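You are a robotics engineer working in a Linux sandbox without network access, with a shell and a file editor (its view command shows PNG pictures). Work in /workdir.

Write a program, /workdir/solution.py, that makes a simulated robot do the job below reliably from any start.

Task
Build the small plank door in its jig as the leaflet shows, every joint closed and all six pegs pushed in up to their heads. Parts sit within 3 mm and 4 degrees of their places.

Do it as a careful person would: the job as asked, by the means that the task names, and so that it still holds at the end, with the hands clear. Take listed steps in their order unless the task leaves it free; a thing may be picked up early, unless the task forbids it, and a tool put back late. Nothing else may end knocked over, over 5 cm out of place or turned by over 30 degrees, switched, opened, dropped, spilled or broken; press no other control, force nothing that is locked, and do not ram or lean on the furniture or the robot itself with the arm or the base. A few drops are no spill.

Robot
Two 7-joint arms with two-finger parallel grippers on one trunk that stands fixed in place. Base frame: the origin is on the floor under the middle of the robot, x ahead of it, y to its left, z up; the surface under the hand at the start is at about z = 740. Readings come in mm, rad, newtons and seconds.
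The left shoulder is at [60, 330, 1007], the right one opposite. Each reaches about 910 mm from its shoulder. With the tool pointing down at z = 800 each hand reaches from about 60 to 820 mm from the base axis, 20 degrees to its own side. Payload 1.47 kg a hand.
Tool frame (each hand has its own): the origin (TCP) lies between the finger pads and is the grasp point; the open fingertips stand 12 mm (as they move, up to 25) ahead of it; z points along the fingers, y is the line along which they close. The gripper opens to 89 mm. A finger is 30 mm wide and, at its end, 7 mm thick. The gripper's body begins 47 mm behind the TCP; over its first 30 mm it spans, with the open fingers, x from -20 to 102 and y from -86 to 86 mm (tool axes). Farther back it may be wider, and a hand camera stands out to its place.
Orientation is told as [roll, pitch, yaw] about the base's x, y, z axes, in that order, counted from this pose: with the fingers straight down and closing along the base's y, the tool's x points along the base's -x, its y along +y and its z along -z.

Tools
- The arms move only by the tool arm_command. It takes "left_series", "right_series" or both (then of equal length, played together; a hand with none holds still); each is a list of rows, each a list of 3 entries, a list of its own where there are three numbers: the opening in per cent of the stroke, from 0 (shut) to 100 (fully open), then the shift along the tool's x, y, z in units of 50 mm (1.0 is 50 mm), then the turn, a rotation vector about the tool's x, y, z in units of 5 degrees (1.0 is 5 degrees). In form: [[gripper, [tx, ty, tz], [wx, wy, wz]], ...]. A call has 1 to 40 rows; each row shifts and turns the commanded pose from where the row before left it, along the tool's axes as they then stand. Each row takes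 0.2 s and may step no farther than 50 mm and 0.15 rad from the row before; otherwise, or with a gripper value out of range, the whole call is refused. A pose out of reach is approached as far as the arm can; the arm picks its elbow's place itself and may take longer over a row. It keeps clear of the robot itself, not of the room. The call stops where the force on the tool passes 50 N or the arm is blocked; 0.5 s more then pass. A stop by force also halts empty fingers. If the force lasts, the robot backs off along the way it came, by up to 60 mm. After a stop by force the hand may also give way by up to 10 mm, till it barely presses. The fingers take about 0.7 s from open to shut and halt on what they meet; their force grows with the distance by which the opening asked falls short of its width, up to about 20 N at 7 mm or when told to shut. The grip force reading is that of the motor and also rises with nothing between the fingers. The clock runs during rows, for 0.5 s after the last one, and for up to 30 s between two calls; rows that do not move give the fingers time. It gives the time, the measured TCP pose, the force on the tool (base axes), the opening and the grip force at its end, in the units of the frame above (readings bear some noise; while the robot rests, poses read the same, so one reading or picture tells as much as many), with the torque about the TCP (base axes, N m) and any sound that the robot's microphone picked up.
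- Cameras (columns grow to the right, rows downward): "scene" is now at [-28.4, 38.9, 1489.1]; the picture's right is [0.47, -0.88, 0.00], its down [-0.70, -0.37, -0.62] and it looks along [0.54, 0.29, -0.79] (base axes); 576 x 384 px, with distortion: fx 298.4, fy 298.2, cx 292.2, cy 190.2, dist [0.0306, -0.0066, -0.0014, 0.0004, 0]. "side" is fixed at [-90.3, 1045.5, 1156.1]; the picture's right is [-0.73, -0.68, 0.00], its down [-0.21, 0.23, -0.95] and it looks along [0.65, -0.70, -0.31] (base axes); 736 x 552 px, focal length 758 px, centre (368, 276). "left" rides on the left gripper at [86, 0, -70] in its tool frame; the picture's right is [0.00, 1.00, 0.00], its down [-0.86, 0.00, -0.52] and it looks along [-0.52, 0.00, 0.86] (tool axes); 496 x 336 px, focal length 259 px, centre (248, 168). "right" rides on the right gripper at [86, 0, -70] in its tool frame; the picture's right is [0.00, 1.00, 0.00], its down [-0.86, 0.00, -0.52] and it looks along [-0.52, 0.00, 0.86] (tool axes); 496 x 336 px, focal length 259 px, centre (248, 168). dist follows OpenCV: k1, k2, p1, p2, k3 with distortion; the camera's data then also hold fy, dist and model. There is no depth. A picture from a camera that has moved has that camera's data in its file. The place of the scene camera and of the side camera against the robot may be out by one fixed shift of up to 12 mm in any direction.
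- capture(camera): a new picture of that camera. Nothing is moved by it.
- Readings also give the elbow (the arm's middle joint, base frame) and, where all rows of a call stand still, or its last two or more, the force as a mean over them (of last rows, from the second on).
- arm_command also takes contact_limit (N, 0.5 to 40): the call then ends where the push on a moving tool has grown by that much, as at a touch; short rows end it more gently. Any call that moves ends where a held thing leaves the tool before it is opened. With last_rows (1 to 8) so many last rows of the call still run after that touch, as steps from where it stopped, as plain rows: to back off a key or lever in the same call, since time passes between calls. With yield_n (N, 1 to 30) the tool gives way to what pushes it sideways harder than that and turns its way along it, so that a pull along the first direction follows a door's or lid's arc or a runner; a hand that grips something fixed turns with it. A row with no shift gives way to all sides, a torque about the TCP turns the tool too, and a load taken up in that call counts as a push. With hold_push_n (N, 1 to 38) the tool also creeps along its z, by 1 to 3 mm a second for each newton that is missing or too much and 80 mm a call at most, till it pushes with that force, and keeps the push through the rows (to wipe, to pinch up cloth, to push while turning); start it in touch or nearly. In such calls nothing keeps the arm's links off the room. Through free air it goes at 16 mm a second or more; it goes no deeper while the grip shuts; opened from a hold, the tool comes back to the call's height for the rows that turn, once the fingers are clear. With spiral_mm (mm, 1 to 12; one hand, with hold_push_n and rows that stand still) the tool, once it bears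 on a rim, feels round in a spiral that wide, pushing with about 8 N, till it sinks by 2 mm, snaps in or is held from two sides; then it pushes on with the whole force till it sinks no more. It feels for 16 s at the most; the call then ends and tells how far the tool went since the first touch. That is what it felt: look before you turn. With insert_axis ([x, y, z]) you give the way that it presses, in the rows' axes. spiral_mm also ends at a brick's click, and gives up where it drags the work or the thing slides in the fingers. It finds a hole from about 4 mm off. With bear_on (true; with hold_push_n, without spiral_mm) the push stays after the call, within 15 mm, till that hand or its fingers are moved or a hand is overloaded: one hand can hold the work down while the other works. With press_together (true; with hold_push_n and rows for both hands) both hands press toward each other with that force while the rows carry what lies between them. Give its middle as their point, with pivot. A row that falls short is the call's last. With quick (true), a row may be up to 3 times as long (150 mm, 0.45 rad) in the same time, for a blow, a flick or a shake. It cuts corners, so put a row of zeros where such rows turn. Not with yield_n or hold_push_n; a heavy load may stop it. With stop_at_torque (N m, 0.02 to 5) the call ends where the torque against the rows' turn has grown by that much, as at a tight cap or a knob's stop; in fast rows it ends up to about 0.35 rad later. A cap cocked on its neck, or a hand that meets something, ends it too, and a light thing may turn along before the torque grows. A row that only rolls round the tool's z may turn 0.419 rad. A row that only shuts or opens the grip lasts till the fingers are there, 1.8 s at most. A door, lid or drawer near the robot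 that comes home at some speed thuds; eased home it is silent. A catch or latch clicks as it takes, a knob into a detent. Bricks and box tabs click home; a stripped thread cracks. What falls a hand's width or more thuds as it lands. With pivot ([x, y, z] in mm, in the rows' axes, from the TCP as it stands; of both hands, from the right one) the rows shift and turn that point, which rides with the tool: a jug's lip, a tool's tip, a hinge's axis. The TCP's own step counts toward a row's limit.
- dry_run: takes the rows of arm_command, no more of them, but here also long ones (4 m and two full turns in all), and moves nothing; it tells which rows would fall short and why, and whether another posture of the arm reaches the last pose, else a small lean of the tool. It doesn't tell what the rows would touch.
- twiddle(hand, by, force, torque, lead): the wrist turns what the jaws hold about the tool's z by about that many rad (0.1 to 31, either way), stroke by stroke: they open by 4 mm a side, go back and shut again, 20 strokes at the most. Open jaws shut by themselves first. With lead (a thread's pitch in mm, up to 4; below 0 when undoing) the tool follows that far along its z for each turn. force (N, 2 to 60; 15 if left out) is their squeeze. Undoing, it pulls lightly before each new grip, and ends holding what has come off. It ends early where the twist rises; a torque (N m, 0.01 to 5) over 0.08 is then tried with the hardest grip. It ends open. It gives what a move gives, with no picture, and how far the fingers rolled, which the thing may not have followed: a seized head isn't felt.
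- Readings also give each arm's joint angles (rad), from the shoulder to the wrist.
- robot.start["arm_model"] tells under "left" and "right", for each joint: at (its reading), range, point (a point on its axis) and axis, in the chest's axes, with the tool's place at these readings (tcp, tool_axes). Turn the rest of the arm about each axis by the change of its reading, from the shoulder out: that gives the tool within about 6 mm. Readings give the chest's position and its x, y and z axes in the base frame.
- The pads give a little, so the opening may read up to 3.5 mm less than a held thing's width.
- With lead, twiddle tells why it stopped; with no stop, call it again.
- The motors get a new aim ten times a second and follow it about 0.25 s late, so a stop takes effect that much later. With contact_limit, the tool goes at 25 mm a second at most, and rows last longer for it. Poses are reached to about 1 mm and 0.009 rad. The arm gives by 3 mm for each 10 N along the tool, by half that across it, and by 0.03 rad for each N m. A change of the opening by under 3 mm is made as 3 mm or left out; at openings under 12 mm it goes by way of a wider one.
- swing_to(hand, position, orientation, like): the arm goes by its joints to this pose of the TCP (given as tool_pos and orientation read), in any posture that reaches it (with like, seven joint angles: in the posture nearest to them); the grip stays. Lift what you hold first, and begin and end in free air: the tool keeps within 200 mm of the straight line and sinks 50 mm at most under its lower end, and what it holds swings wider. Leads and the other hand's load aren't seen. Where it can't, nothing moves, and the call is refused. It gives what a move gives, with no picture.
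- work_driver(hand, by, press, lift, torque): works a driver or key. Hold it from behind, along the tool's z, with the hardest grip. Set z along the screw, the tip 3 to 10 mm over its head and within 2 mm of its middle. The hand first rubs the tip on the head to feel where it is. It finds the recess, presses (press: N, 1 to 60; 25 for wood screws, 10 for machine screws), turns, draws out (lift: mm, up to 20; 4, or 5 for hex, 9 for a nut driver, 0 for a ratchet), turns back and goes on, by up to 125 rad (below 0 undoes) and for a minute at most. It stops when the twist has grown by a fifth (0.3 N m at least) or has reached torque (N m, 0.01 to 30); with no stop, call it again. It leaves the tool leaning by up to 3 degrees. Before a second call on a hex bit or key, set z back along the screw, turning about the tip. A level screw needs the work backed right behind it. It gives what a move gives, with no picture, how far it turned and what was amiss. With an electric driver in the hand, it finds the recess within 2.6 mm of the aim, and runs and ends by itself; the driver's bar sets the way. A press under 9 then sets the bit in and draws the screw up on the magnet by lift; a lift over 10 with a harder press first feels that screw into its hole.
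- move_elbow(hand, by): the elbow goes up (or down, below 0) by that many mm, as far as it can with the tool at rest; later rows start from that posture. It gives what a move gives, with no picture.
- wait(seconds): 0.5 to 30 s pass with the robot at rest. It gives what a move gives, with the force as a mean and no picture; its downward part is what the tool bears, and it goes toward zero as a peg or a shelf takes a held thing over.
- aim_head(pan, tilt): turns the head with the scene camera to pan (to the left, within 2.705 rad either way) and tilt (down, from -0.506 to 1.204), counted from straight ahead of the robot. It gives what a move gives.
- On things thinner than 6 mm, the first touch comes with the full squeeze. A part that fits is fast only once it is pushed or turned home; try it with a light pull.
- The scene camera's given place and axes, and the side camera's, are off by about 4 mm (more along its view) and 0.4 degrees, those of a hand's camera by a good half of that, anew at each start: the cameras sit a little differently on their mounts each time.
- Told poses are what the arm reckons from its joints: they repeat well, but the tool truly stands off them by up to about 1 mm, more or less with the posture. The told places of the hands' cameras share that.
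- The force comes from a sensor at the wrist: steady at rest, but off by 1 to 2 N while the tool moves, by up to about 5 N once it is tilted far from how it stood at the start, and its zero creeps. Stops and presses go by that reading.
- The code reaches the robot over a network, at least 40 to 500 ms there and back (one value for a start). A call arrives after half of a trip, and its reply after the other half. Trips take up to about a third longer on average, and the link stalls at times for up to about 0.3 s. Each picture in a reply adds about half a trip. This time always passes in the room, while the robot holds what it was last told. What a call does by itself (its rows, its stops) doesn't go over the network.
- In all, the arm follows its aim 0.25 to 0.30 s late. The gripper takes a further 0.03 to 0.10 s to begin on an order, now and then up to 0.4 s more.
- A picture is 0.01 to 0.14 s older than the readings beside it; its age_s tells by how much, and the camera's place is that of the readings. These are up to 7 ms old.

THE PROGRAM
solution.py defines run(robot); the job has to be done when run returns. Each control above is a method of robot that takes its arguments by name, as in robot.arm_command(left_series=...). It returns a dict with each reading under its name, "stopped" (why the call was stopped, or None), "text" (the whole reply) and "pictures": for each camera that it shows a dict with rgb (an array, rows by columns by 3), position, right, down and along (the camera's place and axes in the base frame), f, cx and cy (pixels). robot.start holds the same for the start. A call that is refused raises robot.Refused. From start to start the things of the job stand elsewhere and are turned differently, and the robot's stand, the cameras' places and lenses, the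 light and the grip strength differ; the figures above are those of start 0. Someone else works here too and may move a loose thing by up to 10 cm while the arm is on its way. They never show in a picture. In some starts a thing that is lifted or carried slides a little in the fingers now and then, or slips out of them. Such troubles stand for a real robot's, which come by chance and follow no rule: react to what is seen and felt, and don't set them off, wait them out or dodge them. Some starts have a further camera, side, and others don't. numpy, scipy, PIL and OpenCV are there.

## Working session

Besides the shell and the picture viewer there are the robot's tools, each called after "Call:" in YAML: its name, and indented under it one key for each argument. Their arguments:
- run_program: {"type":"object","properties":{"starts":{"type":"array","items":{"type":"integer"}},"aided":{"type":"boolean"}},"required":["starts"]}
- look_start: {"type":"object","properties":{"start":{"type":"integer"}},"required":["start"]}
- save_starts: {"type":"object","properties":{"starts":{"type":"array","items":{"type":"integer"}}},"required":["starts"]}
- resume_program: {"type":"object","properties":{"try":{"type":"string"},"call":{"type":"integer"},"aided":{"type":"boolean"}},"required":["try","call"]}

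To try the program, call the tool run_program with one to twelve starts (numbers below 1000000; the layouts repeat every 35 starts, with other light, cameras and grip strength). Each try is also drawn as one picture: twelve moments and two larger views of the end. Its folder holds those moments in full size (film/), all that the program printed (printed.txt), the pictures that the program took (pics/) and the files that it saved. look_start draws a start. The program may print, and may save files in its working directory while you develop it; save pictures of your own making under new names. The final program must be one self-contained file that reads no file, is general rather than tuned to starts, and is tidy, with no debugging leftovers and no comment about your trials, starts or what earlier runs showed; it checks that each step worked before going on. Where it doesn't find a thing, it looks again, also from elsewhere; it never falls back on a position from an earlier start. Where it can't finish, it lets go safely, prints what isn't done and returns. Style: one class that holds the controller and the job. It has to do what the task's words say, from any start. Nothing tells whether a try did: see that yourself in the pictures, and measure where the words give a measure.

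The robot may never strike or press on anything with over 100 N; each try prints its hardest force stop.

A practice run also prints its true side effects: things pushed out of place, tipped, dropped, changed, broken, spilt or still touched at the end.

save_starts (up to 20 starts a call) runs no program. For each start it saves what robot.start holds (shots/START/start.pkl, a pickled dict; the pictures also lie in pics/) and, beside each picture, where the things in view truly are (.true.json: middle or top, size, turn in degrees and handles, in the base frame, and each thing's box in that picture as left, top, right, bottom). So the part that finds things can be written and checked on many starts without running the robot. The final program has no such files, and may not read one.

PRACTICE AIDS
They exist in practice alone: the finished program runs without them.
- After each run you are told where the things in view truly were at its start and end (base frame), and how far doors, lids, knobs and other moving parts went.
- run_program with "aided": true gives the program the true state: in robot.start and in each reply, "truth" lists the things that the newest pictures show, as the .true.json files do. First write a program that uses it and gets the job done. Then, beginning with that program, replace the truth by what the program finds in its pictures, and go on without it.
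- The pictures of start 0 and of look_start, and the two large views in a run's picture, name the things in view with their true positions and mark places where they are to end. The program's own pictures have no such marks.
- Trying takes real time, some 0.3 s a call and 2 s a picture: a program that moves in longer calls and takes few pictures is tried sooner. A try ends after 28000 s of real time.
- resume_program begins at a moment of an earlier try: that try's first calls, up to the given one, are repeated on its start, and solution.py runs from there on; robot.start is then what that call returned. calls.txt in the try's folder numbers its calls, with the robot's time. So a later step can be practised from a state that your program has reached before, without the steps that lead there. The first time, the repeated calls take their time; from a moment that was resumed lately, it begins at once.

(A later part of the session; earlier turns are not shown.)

```bash
cd /workdir; cat > dump.py <<'E'
import pickle,json,glob,os
for s in range(35):
    d=pickle.load(open(f'shots/{s}/start.pkl','rb'))
    if s==1:
        for k,v in d.items():
            if k!='pictures': print(k,v)
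        for k,v in d['pictures'].items(): print(k,{a:b for a,b in v.items() if a!='rgb'})
    print('==',s,d['left_tool_pos'],d['right_tool_pos'],d['chest position'] if 'chest position' in d else '',list(d['pictures']))
    f=f'shots/{s}/pics/000_scene.true.json'
    if os.path.exists(f):
        T=json.load(open(f))['things']
        seen={}
        for t in T:
            seen[t['name']]=seen.get(t['name'],0)+1
            if t['name'] in('door board',) and seen[t['name']]>1: continue
            if t['name'] in('oak peg',) and seen[t['name']] not in (2,5): continue
            print('   ',t['name'],t['centre'],t['size'],t['yaw'],t['tilt'],t['foot_top_z'])
E
python3 dump.py
```

```text
== 0 [430.2, 474.9, 1035.8] [462.3, 20.5, 1021.7] [0.1, 0.0, 1007.0] ['scene', 'right', 'left', 'side']
stopped None
text time: 0.0
left_tool_pos: [380.4, 516.3, 1073.9]
left_orientation: [0.0, 0.0, 0.0]
left_wrist_force: [0.0, 0.0, 0.0]
left_wrist_torque: [0.0, 0.0, 0.0]
left_grip_width: 88.8
left_grasp_force: 0.1
left_joint angles: [-1.154, -0.429, 0.499, 2.094, 0.204, 1.433, 2.419]
left_elbow: [49.8, 245.9, 1293.0]
right_tool_pos: [462.4, 10.7, 1014.0]
right_orientation: [0.0, 0.0, 0.002]
right_wrist_force: [0.0, 0.0, 0.0]
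right_wrist_torque: [0.0, 0.0, 0.0]
right_grip_width: 88.8
right_grasp_force: 0.0
right_joint angles: [0.51, 0.173, 0.211, 1.7, -0.037, 1.274, -2.414]
right_elbow: [143.0, -271.0, 1287.0]
chest position: [-0.0, -0.0, 1006.9]
chest axes: [[1.0, 0.0004, 0.0], [-0.0004, 1.0, 0.0], [0.0, 0.0, 1.0]]
head pan, tilt: [0.442, 0.916]
time 0.0
left_tool_pos [380.4, 516.3, 1073.9]
left_orientation [0.0, 0.0, 0.0]
left_wrist_force [0.0, 0.0, 0.0]
left_wrist_torque [0.0, 0.0, 0.0]
left_grip_width 88.8
left_grasp_force 0.1
left_joint angles [-1.154, -0.429, 0.499, 2.094, 0.204, 1.433, 2.419]
left_elbow [49.8, 245.9, 1293.0]
right_tool_pos [462.4, 10.7, 1014.0]
right_orientation [0.0, 0.0, 0.002]
right_wrist_force [0.0, 0.0, 0.0]
right_wrist_torque [0.0, 0.0, 0.0]
right_grip_width 88.8
right_grasp_force 0.0
right_joint angles [0.51, 0.173, 0.211, 1.7, -0.037, 1.274, -2.414]
right_elbow [143.0, -271.0, 1287.0]
chest position [-0.0, -0.0, 1006.9]
chest axes [[1.0, 0.0004, 0.0], [-0.0004, 1.0, 0.0], [0.0, 0.0, 1.0]]
head pan, tilt [0.442, 0.916]
arm_model {'left': {'at': [-1.15454, -0.43022, 0.49969, 2.09422, 0.20368, 1.43239, 2.41903], 'range': [[-3.05433, 3.05433], [-2.02458, 2.05949], [-3.05433, 3.05433], [-0.05236, 3.15905], [-3.05433, 3.05433], [-1.65806, 3.10669], [-3.05433, 3.05433]], 'point': [[60.0, 330.0, 0.0], [60.0, 330.0, 0.0], [10.6, 218.2, 266.3], [50.5, 246.4, 285.5], [323.3, 465.8, 313.7], [323.3, 465.8, 313.7], [380.4, 516.0, 216.7]], 'axis': [[0.0, 0.0, -1.0], [-0.9146, 0.4044, 0.0], [0.1687, 0.3814, -0.9089], [-0.6266, 0.7533, 0.1999], [-0.7433, -0.6547, 0.1373], [-0.6611, 0.7503, -0.0005], [-0.0008, 0.0, 1.0]], 'slides': [False, False, False, False, False, False, False], 'tcp': [380.5, 516.0, 66.9], 'tool_axes': [[-1.0, 0.0004, -0.0008], [0.0004, 1.0, 0.0], [0.0008, 0.0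, -1.0]]}, 'right': {'at': [0.51051, 0.17261, 0.21031, 1.69908, -0.03752, 1.27374, -2.41379], 'range': [[-3.05433, 3.05433], [-2.02458, 2.05949], [-3.05433, 3.05433], [-0.05236, 3.15905], [-3.05433, 3.05433], [-1.65806, 3.10669], [-3.05433, 3.05433]], 'point': [[60.0, -330.0, 0.0], [60.0, -330.0, 0.0], [103.9, -305.4, 288.6], [142.7, -271.1, 279.8], [405.9, -40.1, 253.6], [405.9, -40.1, 253.6], [462.6, 10.5, 156.6]], 'axis': [[0.0, 0.0, 1.0], [-0.4886, 0.8725, 0.0], [0.1499, 0.084, 0.9851], [-0.6573, 0.7528, 0.0359], [0.7133, 0.6368, -0.2927], [-0.6659, 0.746, 0.0], [0.0, 0.0, -1.0]], 'slides': [False, False, False, False, False, False, False], 'tcp': [462.6, 10.5, 6.8], 'tool_axes': [[-1.0, -0.0009, 0.0], [-0.0009, 1.0, 0.0], [0.0, 0.0, -1.0]]}}
scene {'position': array([ -27.2,   35.3, 1488.4]), 'right': array([ 0.4275, -0.904 ,  0.    ]), 'down': array([-0.7168, -0.339 , -0.6094]), 'along': array([ 0.5509,  0.2605, -0.7929]), 'f': 220.9, 'cx': 292.2, 'cy': 190.2, 'fy': 220.8, 'dist': array([ 0.0306, -0.0066, -0.0014,  0.0004,  0.    ]), 'model': 'radial', 'age_s': 0.044}
right {'position': array([ 377.4,   10.3, 1083.8]), 'right': array([-1.7e-03,  1.0e+00,  9.0e-04]), 'down': array([0.8565, 0.001 , 0.5162]), 'along': array([ 0.5162,  0.0017, -0.8565]), 'f': 259.0, 'cx': 248.0, 'cy': 168.0, 'age_s': 0.035}
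left {'position': array([ 293.8,  515.6, 1144. ]), 'right': array([-4.0e-04,  1.0e+00,  1.1e-03]), 'down': array([ 8.560e-01, -2.000e-04,  5.169e-01]), 'along': array([ 0.5169,  0.0011, -0.856 ]), 'f': 259.0, 'cx': 248.0, 'cy': 168.0, 'age_s': 0.044}
side {'position': array([   8.4, 1079.3, 1268.2]), 'right': array([-0.8077, -0.5896,  0.    ]), 'down': array([-0.2731,  0.3742, -0.8862]), 'along': array([ 0.5225, -0.7158, -0.4633]), 'f': 680.5, 'cx': 368.0, 'cy': 276.0, 'age_s': 0.032}
== 1 [380.4, 516.3, 1073.9] [462.4, 10.7, 1014.0] [-0.0, -0.0, 1006.9] ['scene', 'right', 'left', 'side']
    door stile [540.0, 323.0, 760.0] [400.0, 22.0, 40.0] 82.0 0 [740.0, 780.0]
    door stile [447.0, 302.0, 760.0] [400.0, 22.0, 40.0] -88.0 180 [740.0, 780.0]
    end rail [374.0, 473.0, 751.0] [40.0, 22.0, 198.0] -6.0 90 [740.0, 762.0]
    middle rail [543.0, 742.0, 751.0] [50.0, 22.0, 198.0] -78.0 90 [740.0, 762.0]
    end rail [738.0, 315.0, 751.0] [40.0, 22.0, 198.0] -156.0 90 [740.0, 762.0]
    door board [562.0, -30.0, 781.0] [132.0, 8.0, 66.0] -90.0 0 [748.0, 814.0]
    oak peg [470.0, 591.0, 767.0] [12.0, 12.0, 44.0] -90.0 90 [760.0, 774.0]
    oak peg [470.0, -29.0, 767.0] [12.0, 12.0, 44.0] -90.0 90 [760.0, 774.0]
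    brass lever [570.0, -199.0, 759.0] [45.0, 19.0, 4.0] -90.0 0 [757.0, 761.0]
== 2 [449.4, 450.4, 1087.9] [462.6, 22.9, 1091.2] [0.1, 0.1, 1006.8] ['scene', 'right', 'left', 'side']
    door stile [438.0, 240.0, 760.0] [400.0, 22.0, 40.0] 90.0 0 [740.0, 780.0]
    door stile [358.0, 306.0, 760.0] [400.0, 22.0, 40.0] -90.0 180 [740.0, 780.0]
    end rail [705.0, 600.0, 751.0] [40.0, 22.0, 198.0] -89.0 90 [740.0, 762.0]
    middle rail [751.0, 523.0, 810.0] [50.0, 22.0, 198.0] -180.0 55 [733.0, 888.0]
    end rail [697.0, 395.0, 751.0] [40.0, 22.0, 198.0] -23.0 90 [740.0, 762.0]
    door board [512.0, -80.0, 781.0] [132.0, 8.0, 66.0] -90.0 0 [748.0, 814.0]
    oak peg [420.0, 541.0, 767.0] [12.0, 12.0, 44.0] -90.0 90 [760.0, 774.0]
    oak peg [420.0, -79.0, 767.0] [12.0, 12.0, 44.0] -90.0 90 [760.0, 774.0]
    brass lever [520.0, -250.0, 759.0] [45.0, 19.0, 4.0] -90.0 0 [757.0, 761.0]
== 3 [391.7, 390.6, 1053.7] [462.8, -14.0, 1092.9] [0.0, -0.1, 1007.1] ['scene', 'right', 'left', 'side']
== 4 [420.0, 430.0, 1033.6] [461.6, 35.4, 1041.9] [-0.2, -0.1, 1006.9] ['scene', 'right', 'left', 'side']
== 5 [380.3, 464.7, 1077.9] [390.3, 29.4, 1077.2] [0.1, -0.1, 1007.0] ['scene', 'right', 'left', 'side']
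    door stile [468.0, 372.0, 760.0] [400.0, 22.0, 40.0] 103.0 0 [740.0, 780.0]
    door stile [377.0, 340.0, 760.0] [400.0, 22.0, 40.0] -90.0 180 [740.0, 780.0]
    end rail [314.0, 596.0, 751.0] [40.0, 22.0, 198.0] 171.0 90 [740.0, 762.0]
    middle rail [770.0, 706.0, 761.0] [50.0, 22.0, 198.0] 114.0 100 [733.0, 789.0]
    end rail [633.0, 699.0, 754.0] [40.0, 22.0, 198.0] -102.0 90 [740.0, 768.0]
    door board [512.0, 20.0, 781.0] [132.0, 8.0, 66.0] -90.0 0 [748.0, 814.0]
    oak peg [420.0, 641.0, 767.0] [12.0, 12.0, 44.0] -90.0 90 [760.0, 774.0]
    oak peg [420.0, 21.0, 767.0] [12.0, 12.0, 44.0] -90.0 90 [760.0, 774.0]
    brass lever [520.0, -149.0, 759.0] [45.0, 19.0, 4.0] -90.0 0 [757.0, 761.0]
== 6 [491.7, 406.9, 1041.0] [505.7, -83.0, 1101.7] [0.2, 0.1, 1006.9] ['scene', 'right', 'left', 'side']
    door stile [589.0, 224.0, 760.0] [400.0, 22.0, 40.0] -90.0 0 [740.0, 780.0]
    door stile [449.0, 328.0, 760.0] [400.0, 22.0, 40.0] -84.0 180 [740.0, 780.0]
    end rail [633.0, 687.0, 751.0] [40.0, 22.0, 198.0] 93.0 90 [740.0, 762.0]
    middle rail [774.0, 300.0, 754.0] [50.0, 22.0, 198.0] -141.0 87 [738.0, 770.0]
    end rail [799.0, 526.0, 751.0] [40.0, 22.0, 198.0] 152.0 90 [740.0, 762.0]
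    door board [612.0, -80.0, 781.0] [132.0, 8.0, 66.0] -90.0 0 [748.0, 814.0]
    oak peg [520.0, 541.0, 767.0] [12.0, 12.0, 44.0] -90.0 90 [760.0, 774.0]
    oak peg [520.0, -79.0, 767.0] [12.0, 12.0, 44.0] -90.0 90 [760.0, 774.0]
    brass lever [620.0, -249.0, 759.0] [45.0, 19.0, 4.0] -90.0 0 [757.0, 761.0]
== 7 [466.2, 427.5, 1009.5] [462.4, -21.8, 1109.8] [-0.1, 0.0, 1006.9] ['scene', 'right', 'left', 'side']
    door stile [471.0, 218.0, 760.0] [400.0, 22.0, 40.0] -88.0 0 [740.0, 780.0]
    door stile [404.0, 147.0, 760.0] [400.0, 22.0, 40.0] -86.0 180 [740.0, 780.0]
    end rail [610.0, 371.0, 796.0] [40.0, 22.0, 198.0] -180.0 71 [744.0, 849.0]
    middle rail [759.0, 454.0, 775.0] [50.0, 22.0, 198.0] 95.0 71 [732.0, 817.0]
    end rail [744.0, 319.0, 751.0] [40.0, 22.0, 198.0] -7.0 90 [740.0, 762.0]
    door board [562.0, -80.0, 781.0] [132.0, 8.0, 66.0] -90.0 0 [748.0, 814.0]
    oak peg [470.0, 541.0, 767.0] [12.0, 12.0, 44.0] -90.0 90 [760.0, 774.0]
    oak peg [470.0, -79.0, 767.0] [12.0, 12.0, 44.0] -90.0 90 [760.0, 774.0]
    brass lever [570.0, -249.0, 759.0] [45.0, 19.0, 4.0] -90.0 0 [757.0, 761.0]
== 8 [386.7, 432.0, 1111.9] [462.3, -18.9, 1075.9] [0.1, 0.0, 1007.0] ['scene', 'right', 'left', 'side']
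== 9 [436.2, 451.1, 1059.3] [461.9, 34.0, 1039.9] [0.0, 0.1, 1006.9] ['scene', 'right', 'left', 'side']
    door stile [521.0, 128.0, 760.0] [400.0, 22.0, 40.0] 90.0 0 [740.0, 780.0]
    door stile [424.0, 253.0, 760.0] [400.0, 22.0, 40.0] -97.0 180 [740.0, 780.0]
    end rail [547.0, 711.0, 751.0] [40.0, 22.0, 198.0] -87.0 90 [740.0, 762.0]
    middle rail [520.0, 358.0, 782.0] [50.0, 22.0, 198.0] 67.0 98 [744.0, 820.0]
    end rail [726.0, 647.0, 751.0] [40.0, 22.0, 198.0] 5.0 90 [740.0, 762.0]
    door board [562.0, -30.0, 781.0] [132.0, 8.0, 66.0] -90.0 0 [748.0, 814.0]
    oak peg [470.0, 591.0, 767.0] [12.0, 12.0, 44.0] -90.0 90 [760.0, 774.0]
    oak peg [470.0, -29.0, 767.0] [12.0, 12.0, 44.0] -90.0 90 [760.0, 774.0]
    brass lever [570.0, -200.0, 759.0] [45.0, 19.0, 4.0] -90.0 0 [757.0, 761.0]
== 10 [417.9, 485.8, 1037.1] [463.0, 0.5, 1054.2] [0.1, 0.0, 1007.1] ['scene', 'right', 'left', 'side']
    door stile [540.0, 288.0, 760.0] [400.0, 22.0, 40.0] -95.0 0 [740.0, 780.0]
    door stile [403.0, 225.0, 760.0] [400.0, 22.0, 40.0] -95.0 180 [740.0, 780.0]
    end rail [692.0, 650.0, 751.0] [40.0, 22.0, 198.0] 53.0 90 [740.0, 762.0]
    middle rail [732.0, 439.0, 751.0] [50.0, 22.0, 198.0] 164.0 90 [740.0, 762.0]
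    end rail [373.0, 538.0, 751.0] [40.0, 22.0, 198.0] 163.0 90 [740.0, 762.0]
    door board [562.0, -80.0, 781.0] [132.0, 8.0, 66.0] -90.0 0 [748.0, 814.0]
    oak peg [470.0, 541.0, 767.0] [12.0, 12.0, 44.0] -90.0 90 [760.0, 774.0]
    oak peg [470.0, -79.0, 767.0] [12.0, 12.0, 44.0] -90.0 90 [760.0, 774.0]
    brass lever [570.0, -250.0, 759.0] [45.0, 19.0, 4.0] -90.0 0 [757.0, 761.0]
== 11 [463.3, 413.2, 1093.8] [462.6, 18.2, 1050.8] [-0.1, 0.3, 1006.8] ['scene', 'right', 'left', 'side']
    door stile [488.0, 224.0, 760.0] [400.0, 22.0, 40.0] -92.0 0 [740.0, 780.0]
    door stile [404.0, 277.0, 760.0] [400.0, 22.0, 40.0] -93.0 180 [740.0, 780.0]
    end rail [452.0, 704.0, 751.0] [40.0, 22.0, 198.0] 166.0 90 [740.0, 762.0]
    middle rail [704.0, 462.0, 783.0] [50.0, 22.0, 198.0] -24.0 70 [730.0, 836.0]
    end rail [752.0, 507.0, 793.0] [40.0, 22.0, 198.0] -73.0 59 [732.0, 853.0]
    door board [562.0, -80.0, 781.0] [132.0, 8.0, 66.0] -90.0 0 [748.0, 814.0]
    oak peg [470.0, 541.0, 767.0] [12.0, 12.0, 44.0] -90.0 90 [760.0, 774.0]
    oak peg [470.0, -79.0, 767.0] [12.0, 12.0, 44.0] -90.0 90 [760.0, 774.0]
    brass lever [570.0, -249.0, 759.0] [45.0, 19.0, 4.0] -90.0 0 [757.0, 761.0]
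== 12 [354.7, 460.6, 1117.1] [391.5, 10.4, 1111.0] [-0.2, -0.1, 1007.2] ['scene', 'right', 'left', 'side']
    door stile [455.0, 235.0, 760.0] [400.0, 22.0, 40.0] -89.0 0 [740.0, 780.0]
    door stile [345.0, 225.0, 760.0] [400.0, 22.0, 40.0] -87.0 180 [740.0, 780.0]
    end rail [472.0, 564.0, 754.0] [40.0, 22.0, 198.0] -2.0 90 [740.0, 768.0]
    middle rail [608.0, 685.0, 751.0] [50.0, 22.0, 198.0] 143.0 90 [740.0, 762.0]
    end rail [677.0, 488.0, 751.0] [40.0, 22.0, 198.0] 162.0 90 [740.0, 762.0]
    door board [512.0, -80.0, 781.0] [132.0, 8.0, 66.0] -90.0 0 [748.0, 814.0]
    oak peg [420.0, 541.0, 767.0] [12.0, 12.0, 44.0] -90.0 90 [760.0, 774.0]
    oak peg [420.0, -79.0, 767.0] [12.0, 12.0, 44.0] -90.0 90 [760.0, 774.0]
== 13 [433.9, 464.2, 1001.5] [513.2, 13.4, 1042.9] [-0.0, -0.1, 1007.0] ['scene', 'right', 'left', 'side']
    door stile [729.0, 249.0, 760.0] [400.0, 22.0, 40.0] 90.0 0 [740.0, 780.0]
    door stile [401.0, 236.0, 760.0] [400.0, 22.0, 40.0] -88.0 180 [740.0, 780.0]
    end rail [731.0, 593.0, 751.0] [40.0, 22.0, 198.0] -136.0 90 [740.0, 762.0]
    middle rail [483.0, 227.0, 751.0] [50.0, 22.0, 198.0] -6.0 90 [740.0, 762.0]
    end rail [548.0, 414.0, 762.0] [40.0, 22.0, 198.0] 55.0 80 [733.0, 790.0]
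    door board [562.0, -80.0, 781.0] [132.0, 8.0, 66.0] -90.0 0 [748.0, 814.0]
    oak peg [470.0, 541.0, 767.0] [12.0, 12.0, 44.0] -90.0 90 [760.0, 774.0]
    oak peg [470.0, -79.0, 767.0] [12.0, 12.0, 44.0] -90.0 90 [760.0, 774.0]
    brass lever [570.0, -250.0, 759.0] [45.0, 19.0, 4.0] -90.0 0 [757.0, 761.0]
== 14 [400.6, 379.9, 1066.3] [389.5, 39.6, 1071.8] [0.1, 0.0, 1007.1] ['scene', 'right', 'left', 'side']
    door stile [519.0, 250.0, 760.0] [400.0, 22.0, 40.0] -90.0 0 [740.0, 780.0]
    door stile [453.0, 202.0, 760.0] [400.0, 22.0, 40.0] -91.0 180 [740.0, 780.0]
    end rail [598.0, 161.0, 751.0] [40.0, 22.0, 198.0] 174.0 90 [740.0, 762.0]
    middle rail [790.0, 647.0, 751.0] [50.0, 22.0, 198.0] 44.0 90 [740.0, 762.0]
    end rail [493.0, 630.0, 751.0] [40.0, 22.0, 198.0] 133.0 90 [740.0, 762.0]
    door board [612.0, -80.0, 781.0] [132.0, 8.0, 66.0] -90.0 0 [748.0, 814.0]
    oak peg [520.0, 541.0, 767.0] [12.0, 12.0, 44.0] -90.0 90 [760.0, 774.0]
    oak peg [520.0, -79.0, 767.0] [12.0, 12.0, 44.0] -90.0 90 [760.0, 774.0]
== 15 [465.1, 335.8, 999.7] [455.7, -80.1, 1024.4] [-0.0, -0.1, 1007.1] ['scene', 'right', 'left', 'side']
    door stile [376.0, -25.0, 760.0] [400.0, 22.0, 40.0] -89.0 0 [740.0, 780.0]
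    door stile [427.0, 240.0, 760.0] [400.0, 22.0, 40.0] -90.0 180 [740.0, 780.0]
    end rail [562.0, 552.0, 821.0] [40.0, 22.0, 198.0] 89.0 39 [736.0, 905.0]
    middle rail [513.0, 252.0, 751.0] [50.0, 22.0, 198.0] 14.0 90 [740.0, 762.0]
    end rail [756.0, 446.0, 751.0] [40.0, 22.0, 198.0] 143.0 90 [740.0, 762.0]
    door board [562.0, -80.0, 781.0] [132.0, 8.0, 66.0] -90.0 0 [748.0, 814.0]
    oak peg [470.0, 541.0, 767.0] [12.0, 12.0, 44.0] -90.0 90 [760.0, 774.0]
    oak peg [470.0, -79.0, 767.0] [12.0, 12.0, 44.0] -90.0 90 [760.0, 774.0]
    brass lever [570.0, -249.0, 759.0] [45.0, 19.0, 4.0] -90.0 0 [757.0, 761.0]
== 16 [367.9, 524.6, 1106.6] [462.7, -12.1, 1026.9] [0.1, 0.0, 1006.6] ['scene', 'right', 'left', 'side']
    door stile [526.0, 270.0, 760.0] [400.0, 22.0, 40.0] 83.0 0 [740.0, 780.0]
    door stile [431.0, 239.0, 760.0] [400.0, 22.0, 40.0] -89.0 180 [740.0, 780.0]
    end rail [793.0, 591.0, 751.0] [40.0, 22.0, 198.0] 59.0 90 [740.0, 762.0]
    middle rail [527.0, 659.0, 751.0] [50.0, 22.0, 198.0] 63.0 90 [740.0, 762.0]
    end rail [394.0, 566.0, 751.0] [40.0, 22.0, 198.0] 1.0 90 [740.0, 762.0]
    door board [562.0, -80.0, 781.0] [132.0, 8.0, 66.0] -90.0 0 [748.0, 814.0]
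    oak peg [470.0, 541.0, 767.0] [12.0, 12.0, 44.0] -90.0 90 [760.0, 774.0]
    oak peg [470.0, -79.0, 767.0] [12.0, 12.0, 44.0] -90.0 90 [760.0, 774.0]
    brass lever [570.0, -250.0, 759.0] [45.0, 19.0, 4.0] -90.0 0 [757.0, 761.0]
== 17 [438.5, 467.5, 1042.4] [462.6, -11.4, 1037.4] [-0.1, 0.2, 1006.8] ['scene', 'right', 'left', 'side']
    door stile [516.0, 239.0, 760.0] [400.0, 22.0, 40.0] -90.0 0 [740.0, 780.0]
    door stile [440.0, 227.0, 760.0] [400.0, 22.0, 40.0] -91.0 180 [740.0, 780.0]
    end rail [390.0, 547.0, 751.0] [40.0, 22.0, 198.0] -28.0 90 [740.0, 762.0]
    middle rail [730.0, 740.0, 751.0] [50.0, 22.0, 198.0] 143.0 90 [740.0, 762.0]
    end rail [740.0, 288.0, 751.0] [40.0, 22.0, 198.0] 21.0 90 [740.0, 762.0]
    door board [562.0, -80.0, 781.0] [132.0, 8.0, 66.0] -90.0 0 [748.0, 814.0]
    oak peg [470.0, 541.0, 767.0] [12.0, 12.0, 44.0] -90.0 90 [760.0, 774.0]
    oak peg [470.0, -79.0, 767.0] [12.0, 12.0, 44.0] -90.0 90 [760.0, 774.0]
    brass lever [570.0, -250.0, 759.0] [45.0, 19.0, 4.0] -90.0 0 [757.0, 761.0]
== 18 [375.6, 497.2, 1107.2] [456.5, 75.8, 1052.1] [-0.1, 0.2, 1006.9] ['scene', 'right', 'left', 'side']
    door stile [463.0, 251.0, 760.0] [400.0, 22.0, 40.0] 86.0 0 [740.0, 780.0]
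    door stile [363.0, 251.0, 760.0] [400.0, 22.0, 40.0] -80.0 180 [740.0, 780.0]
    end rail [363.0, 597.0, 751.0] [40.0, 22.0, 198.0] 173.0 90 [740.0, 762.0]
    middle rail [667.0, 428.0, 754.0] [50.0, 22.0, 198.0] -149.0 87 [738.0, 770.0]
    end rail [541.0, 567.0, 797.0] [40.0, 22.0, 198.0] 10.0 90 [786.0, 808.0]
    door board [512.0, -30.0, 781.0] [132.0, 8.0, 66.0] -90.0 0 [748.0, 814.0]
    oak peg [420.0, 591.0, 767.0] [12.0, 12.0, 44.0] -90.0 90 [760.0, 774.0]
    oak peg [420.0, -29.0, 767.0] [12.0, 12.0, 44.0] -90.0 90 [760.0, 774.0]
    brass lever [520.0, -200.0, 759.0] [45.0, 19.0, 4.0] -90.0 0 [757.0, 761.0]
== 19 [485.4, 406.5, 1076.0] [461.9, 16.6, 1067.2] [-0.2, 0.0, 1007.0] ['scene', 'right', 'left', 'side']
== 20 [473.0, 423.7, 1029.6] [432.8, -476.8, 1082.4] [-0.1, -0.2, 1006.8] ['scene', 'right', 'left', 'side']
    door stile [548.0, 255.0, 760.0] [400.0, 22.0, 40.0] 83.0 0 [740.0, 780.0]
    door stile [447.0, 260.0, 760.0] [400.0, 22.0, 40.0] -96.0 180 [740.0, 780.0]
    end rail [527.0, 650.0, 751.0] [40.0, 22.0, 198.0] 44.0 90 [740.0, 762.0]
    middle rail [785.0, 497.0, 751.0] [50.0, 22.0, 198.0] 177.0 90 [740.0, 762.0]
    end rail [539.0, 468.0, 788.0] [40.0, 22.0, 198.0] 109.0 92 [764.0, 812.0]
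    door board [612.0, -80.0, 781.0] [132.0, 8.0, 66.0] -90.0 0 [748.0, 814.0]
    oak peg [520.0, 541.0, 767.0] [12.0, 12.0, 44.0] -90.0 90 [760.0, 774.0]
    oak peg [520.0, -79.0, 767.0] [12.0, 12.0, 44.0] -90.0 90 [760.0, 774.0]
    dead bolt [472.0, -548.0, 747.0] [86.0, 22.0, 14.0] -90.0 0 [740.0, 754.0]
== 21 [457.9, 399.0, 1006.2] [531.7, -19.6, 997.6] [0.1, -0.0, 1007.1] ['scene', 'right', 'left', 'side']
== 22 [431.7, 473.5, 999.8] [389.5, 41.4, 1065.3] [0.1, -0.1, 1007.0] ['scene', 'right', 'left', 'side']
    door stile [507.0, 249.0, 760.0] [400.0, 22.0, 40.0] 88.0 0 [740.0, 780.0]
    door stile [440.0, 186.0, 760.0] [400.0, 22.0, 40.0] -96.0 180 [740.0, 780.0]
    end rail [683.0, 405.0, 768.0] [40.0, 22.0, 198.0] 88.0 105 [732.0, 804.0]
    middle rail [743.0, 547.0, 751.0] [50.0, 22.0, 198.0] -14.0 90 [740.0, 762.0]
    end rail [760.0, 227.0, 769.0] [40.0, 22.0, 198.0] 85.0 75 [732.0, 806.0]
    door board [562.0, -80.0, 781.0] [132.0, 8.0, 66.0] -90.0 0 [748.0, 814.0]
    oak peg [470.0, 541.0, 767.0] [12.0, 12.0, 44.0] -90.0 90 [760.0, 774.0]
    oak peg [470.0, -79.0, 767.0] [12.0, 12.0, 44.0] -90.0 90 [760.0, 774.0]
== 23 [392.8, 514.6, 1089.8] [389.7, 39.6, 1107.5] [0.1, -0.0, 1007.0] ['scene', 'right', 'left', 'side']
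== 24 [417.1, 391.0, 1075.3] [462.3, -10.8, 1100.3] [0.1, -0.1, 1006.9] ['scene', 'right', 'left', 'side']
    door stile [540.0, 263.0, 760.0] [400.0, 22.0, 40.0] -95.0 0 [740.0, 780.0]
    door stile [456.0, 306.0, 760.0] [400.0, 22.0, 40.0] -87.0 180 [740.0, 780.0]
    end rail [770.0, 430.0, 776.0] [40.0, 22.0, 198.0] -149.0 87 [759.0, 792.0]
    middle rail [766.0, 439.0, 754.0] [50.0, 22.0, 198.0] 30.0 93 [738.0, 770.0]
    end rail [771.0, 713.0, 751.0] [40.0, 22.0, 198.0] -149.0 90 [740.0, 762.0]
    door board [612.0, -30.0, 781.0] [132.0, 8.0, 66.0] -90.0 0 [748.0, 814.0]
    oak peg [520.0, 591.0, 767.0] [12.0, 12.0, 44.0] -90.0 90 [760.0, 774.0]
    oak peg [520.0, -29.0, 767.0] [12.0, 12.0, 44.0] -90.0 90 [760.0, 774.0]
    brass lever [620.0, -200.0, 759.0] [45.0, 19.0, 4.0] -90.0 0 [757.0, 761.0]
== 25 [399.4, 499.9, 1098.4] [461.8, 26.9, 1036.0] [-0.1, -0.3, 1006.9] ['scene', 'right', 'left', 'side']
== 26 [412.8, 493.6, 1102.9] [388.4, 48.8, 1063.0] [0.1, 0.1, 1007.0] ['scene', 'right', 'left', 'side']
    door stile [428.0, 247.0, 760.0] [400.0, 22.0, 40.0] -87.0 0 [740.0, 780.0]
    door stile [313.0, 270.0, 760.0] [400.0, 22.0, 40.0] -99.0 180 [740.0, 780.0]
    end rail [646.0, 350.0, 751.0] [40.0, 22.0, 198.0] 8.0 90 [740.0, 762.0]
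    middle rail [592.0, 765.0, 751.0] [50.0, 22.0, 198.0] 180.0 90 [740.0, 762.0]
    end rail [514.0, 771.0, 751.0] [40.0, 22.0, 198.0] 160.0 90 [740.0, 762.0]
    door board [462.0, -80.0, 781.0] [132.0, 8.0, 66.0] -90.0 0 [748.0, 814.0]
    oak peg [370.0, 541.0, 767.0] [12.0, 12.0, 44.0] -90.0 90 [760.0, 774.0]
    oak peg [370.0, -79.0, 767.0] [12.0, 12.0, 44.0] -90.0 90 [760.0, 774.0]
    brass lever [470.0, -249.0, 759.0] [45.0, 19.0, 4.0] -90.0 0 [757.0, 761.0]
== 27 [428.4, 476.9, 1079.4] [460.7, 43.8, 1031.1] [-0.0, -0.1, 1007.0] ['scene', 'right', 'left', 'side']
    door stile [381.0, 478.0, 760.0] [400.0, 22.0, 40.0] 89.0 0 [740.0, 780.0]
    door stile [514.0, 255.0, 760.0] [400.0, 22.0, 40.0] -86.0 180 [740.0, 780.0]
    end rail [722.0, 590.0, 760.0] [40.0, 22.0, 198.0] 70.0 90 [740.0, 780.0]
    middle rail [536.0, 742.0, 751.0] [50.0, 22.0, 198.0] -125.0 90 [740.0, 762.0]
    end rail [731.0, 361.0, 751.0] [40.0, 22.0, 198.0] -173.0 90 [740.0, 762.0]
    door board [562.0, -30.0, 781.0] [132.0, 8.0, 66.0] -90.0 0 [748.0, 814.0]
    oak peg [470.0, 591.0, 767.0] [12.0, 12.0, 44.0] -90.0 90 [760.0, 774.0]
    oak peg [470.0, -29.0, 767.0] [12.0, 12.0, 44.0] -90.0 90 [760.0, 774.0]
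    brass lever [570.0, -200.0, 759.0] [45.0, 19.0, 4.0] -90.0 0 [757.0, 761.0]
== 28 [362.4, 507.2, 1102.1] [461.0, 40.6, 1004.2] [0.1, 0.1, 1007.1] ['scene', 'right', 'left', 'side']
== 29 [414.9, 488.6, 1081.2] [454.1, 90.2, 1049.6] [0.0, -0.0, 1007.1] ['scene', 'right', 'left', 'side']
    door stile [478.0, 315.0, 760.0] [400.0, 22.0, 40.0] 88.0 0 [740.0, 780.0]
    door stile [407.0, 260.0, 760.0] [400.0, 22.0, 40.0] -90.0 180 [740.0, 780.0]
    end rail [694.0, 719.0, 751.0] [40.0, 22.0, 198.0] 108.0 90 [740.0, 762.0]
    middle rail [427.0, 716.0, 751.0] [50.0, 22.0, 198.0] 92.0 90 [740.0, 762.0]
    end rail [348.0, 495.0, 751.0] [40.0, 22.0, 198.0] -180.0 90 [740.0, 762.0]
    door board [512.0, -30.0, 781.0] [132.0, 8.0, 66.0] -90.0 0 [748.0, 814.0]
    oak peg [420.0, 591.0, 767.0] [12.0, 12.0, 44.0] -90.0 90 [760.0, 774.0]
    oak peg [420.0, -29.0, 767.0] [12.0, 12.0, 44.0] -90.0 90 [760.0, 774.0]
    brass lever [520.0, -200.0, 759.0] [45.0, 19.0, 4.0] -90.0 0 [757.0, 761.0]
== 30 [426.7, 491.7, 1104.3] [495.9, 30.4, 1030.9] [0.0, 0.1, 1007.0] ['scene', 'right', 'left', 'side']
    door stile [421.0, 354.0, 760.0] [400.0, 22.0, 40.0] 91.0 0 [740.0, 780.0]
    door stile [335.0, 300.0, 760.0] [400.0, 22.0, 40.0] -93.0 180 [740.0, 780.0]
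    end rail [691.0, 456.0, 751.0] [40.0, 22.0, 198.0] 165.0 90 [740.0, 762.0]
    middle rail [342.0, 673.0, 751.0] [50.0, 22.0, 198.0] -39.0 90 [740.0, 762.0]
    end rail [690.0, 419.0, 773.0] [40.0, 22.0, 198.0] 177.0 90 [762.0, 784.0]
    door board [512.0, 20.0, 781.0] [132.0, 8.0, 66.0] -90.0 0 [748.0, 814.0]
    oak peg [420.0, 641.0, 767.0] [12.0, 12.0, 44.0] -90.0 90 [760.0, 774.0]
    oak peg [420.0, 21.0, 767.0] [12.0, 12.0, 44.0] -90.0 90 [760.0, 774.0]
    brass lever [520.0, -150.0, 759.0] [45.0, 19.0, 4.0] -90.0 0 [757.0, 761.0]
== 31 [431.5, 421.3, 1059.0] [389.0, 43.1, 1115.3] [0.0, 0.1, 1007.0] ['scene', 'right', 'left', 'side']
    door stile [625.0, 227.0, 760.0] [400.0, 22.0, 40.0] -92.0 0 [740.0, 780.0]
    door stile [313.0, 270.0, 760.0] [400.0, 22.0, 40.0] -88.0 180 [740.0, 780.0]
    end rail [466.0, 88.0, 769.0] [40.0, 22.0, 198.0] 82.0 75 [732.0, 806.0]
    middle rail [453.0, 433.0, 768.0] [50.0, 22.0, 198.0] -27.0 77 [732.0, 805.0]
    end rail [557.0, 668.0, 751.0] [40.0, 22.0, 198.0] -77.0 90 [740.0, 762.0]
    door board [462.0, -80.0, 781.0] [132.0, 8.0, 66.0] -90.0 0 [748.0, 814.0]
    oak peg [370.0, 541.0, 767.0] [12.0, 12.0, 44.0] -90.0 90 [760.0, 774.0]
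    oak peg [370.0, -79.0, 767.0] [12.0, 12.0, 44.0] -90.0 90 [760.0, 774.0]
    door leaflet [795.0, 305.0, 873.0] [420.0, 193.0, 265.0] -95.0 0 [740.0, 1005.0]
== 32 [383.0, 457.0, 1071.7] [457.6, 69.3, 1027.1] [0.0, -0.1, 1006.8] ['scene', 'right', 'left', 'side']
    door stile [511.0, 235.0, 760.0] [400.0, 22.0, 40.0] -91.0 0 [740.0, 780.0]
    door stile [404.0, 266.0, 760.0] [400.0, 22.0, 40.0] -86.0 180 [740.0, 780.0]
    end rail [742.0, 406.0, 751.0] [40.0, 22.0, 198.0] -146.0 90 [740.0, 762.0]
    middle rail [402.0, 639.0, 751.0] [50.0, 22.0, 198.0] 154.0 90 [740.0, 762.0]
    end rail [532.0, 726.0, 751.0] [40.0, 22.0, 198.0] 136.0 90 [740.0, 762.0]
    door board [562.0, -80.0, 781.0] [132.0, 8.0, 66.0] -90.0 0 [748.0, 814.0]
    oak peg [470.0, 541.0, 767.0] [12.0, 12.0, 44.0] -90.0 90 [760.0, 774.0]
    oak peg [470.0, -79.0, 767.0] [12.0, 12.0, 44.0] -90.0 90 [760.0, 774.0]
    brass lever [570.0, -250.0, 759.0] [45.0, 19.0, 4.0] -90.0 0 [757.0, 761.0]
== 33 [460.0, 446.0, 1065.2] [494.5, -9.8, 1054.3] [0.1, -0.0, 1007.1] ['scene', 'right', 'left', 'side']
    door stile [447.0, 255.0, 760.0] [400.0, 22.0, 40.0] 97.0 0 [740.0, 780.0]
    door stile [363.0, 269.0, 760.0] [400.0, 22.0, 40.0] -88.0 180 [740.0, 780.0]
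    end rail [605.0, 542.0, 789.0] [40.0, 22.0, 198.0] 23.0 68 [740.0, 839.0]
    middle rail [631.0, 471.0, 782.0] [50.0, 22.0, 198.0] -159.0 68 [731.0, 833.0]
    end rail [661.0, 207.0, 751.0] [40.0, 22.0, 198.0] -175.0 90 [740.0, 762.0]
    door board [512.0, -30.0, 781.0] [132.0, 8.0, 66.0] -90.0 0 [748.0, 814.0]
    oak peg [420.0, 591.0, 767.0] [12.0, 12.0, 44.0] -90.0 90 [760.0, 774.0]
    oak peg [420.0, -29.0, 767.0] [12.0, 12.0, 44.0] -90.0 90 [760.0, 774.0]
    brass lever [520.0, -200.0, 759.0] [45.0, 19.0, 4.0] -90.0 0 [757.0, 761.0]
== 34 [419.8, 484.3, 1032.9] [385.8, 69.0, 1098.1] [-0.0, 0.1, 1007.0] ['scene', 'right', 'left', 'side']
```

```bash
cd /workdir; mkdir -p view; cat > mont.py <<'E'
import cv2,numpy as np,sys
def mont(files,cols,out,scale=1.0,labels=None):
    ims=[cv2.imread(f) if isinstance(f,str) else f for f in files]
    ims=[cv2.resize(i,None,fx=scale,fy=scale,interpolation=cv2.INTER_AREA if scale<1 else cv2.INTER_CUBIC) for i in ims]
    h=max(i.shape[0] for i in ims);w=max(i.shape[1] for i in ims)
    rows=(len(ims)+cols-1)//cols
    M=np.zeros((rows*h,cols*w,3),np.uint8)
    for k,i in enumerate(ims):
        M[k//cols*h:k//cols*h+i.shape[0],k%cols*w:k%cols*w+i.shape[1]]=i
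        if labels: cv2.putText(M,str(labels[k]),(k%cols*w+5,k//cols*h+20),0,0.7,(0,0,255),2)
    cv2.imwrite(out,M)
if __name__=='__main__':
    import os
    mont(sys.argv[4:],int(sys.argv[2]),sys.argv[1],float(sys.argv[3]),[os.path.basename(f)[:-4] for f in sys.argv[4:]])
E
python3 -c "
from mont import *
for k in range(6):
    ss=list(range(k*6,min(35,k*6+6)))
    mont([f'shots/{s}/pics/000_side.png' for s in ss],3,f'view/side{k}.png',0.85,ss)
"
```

```text
(no output)
```

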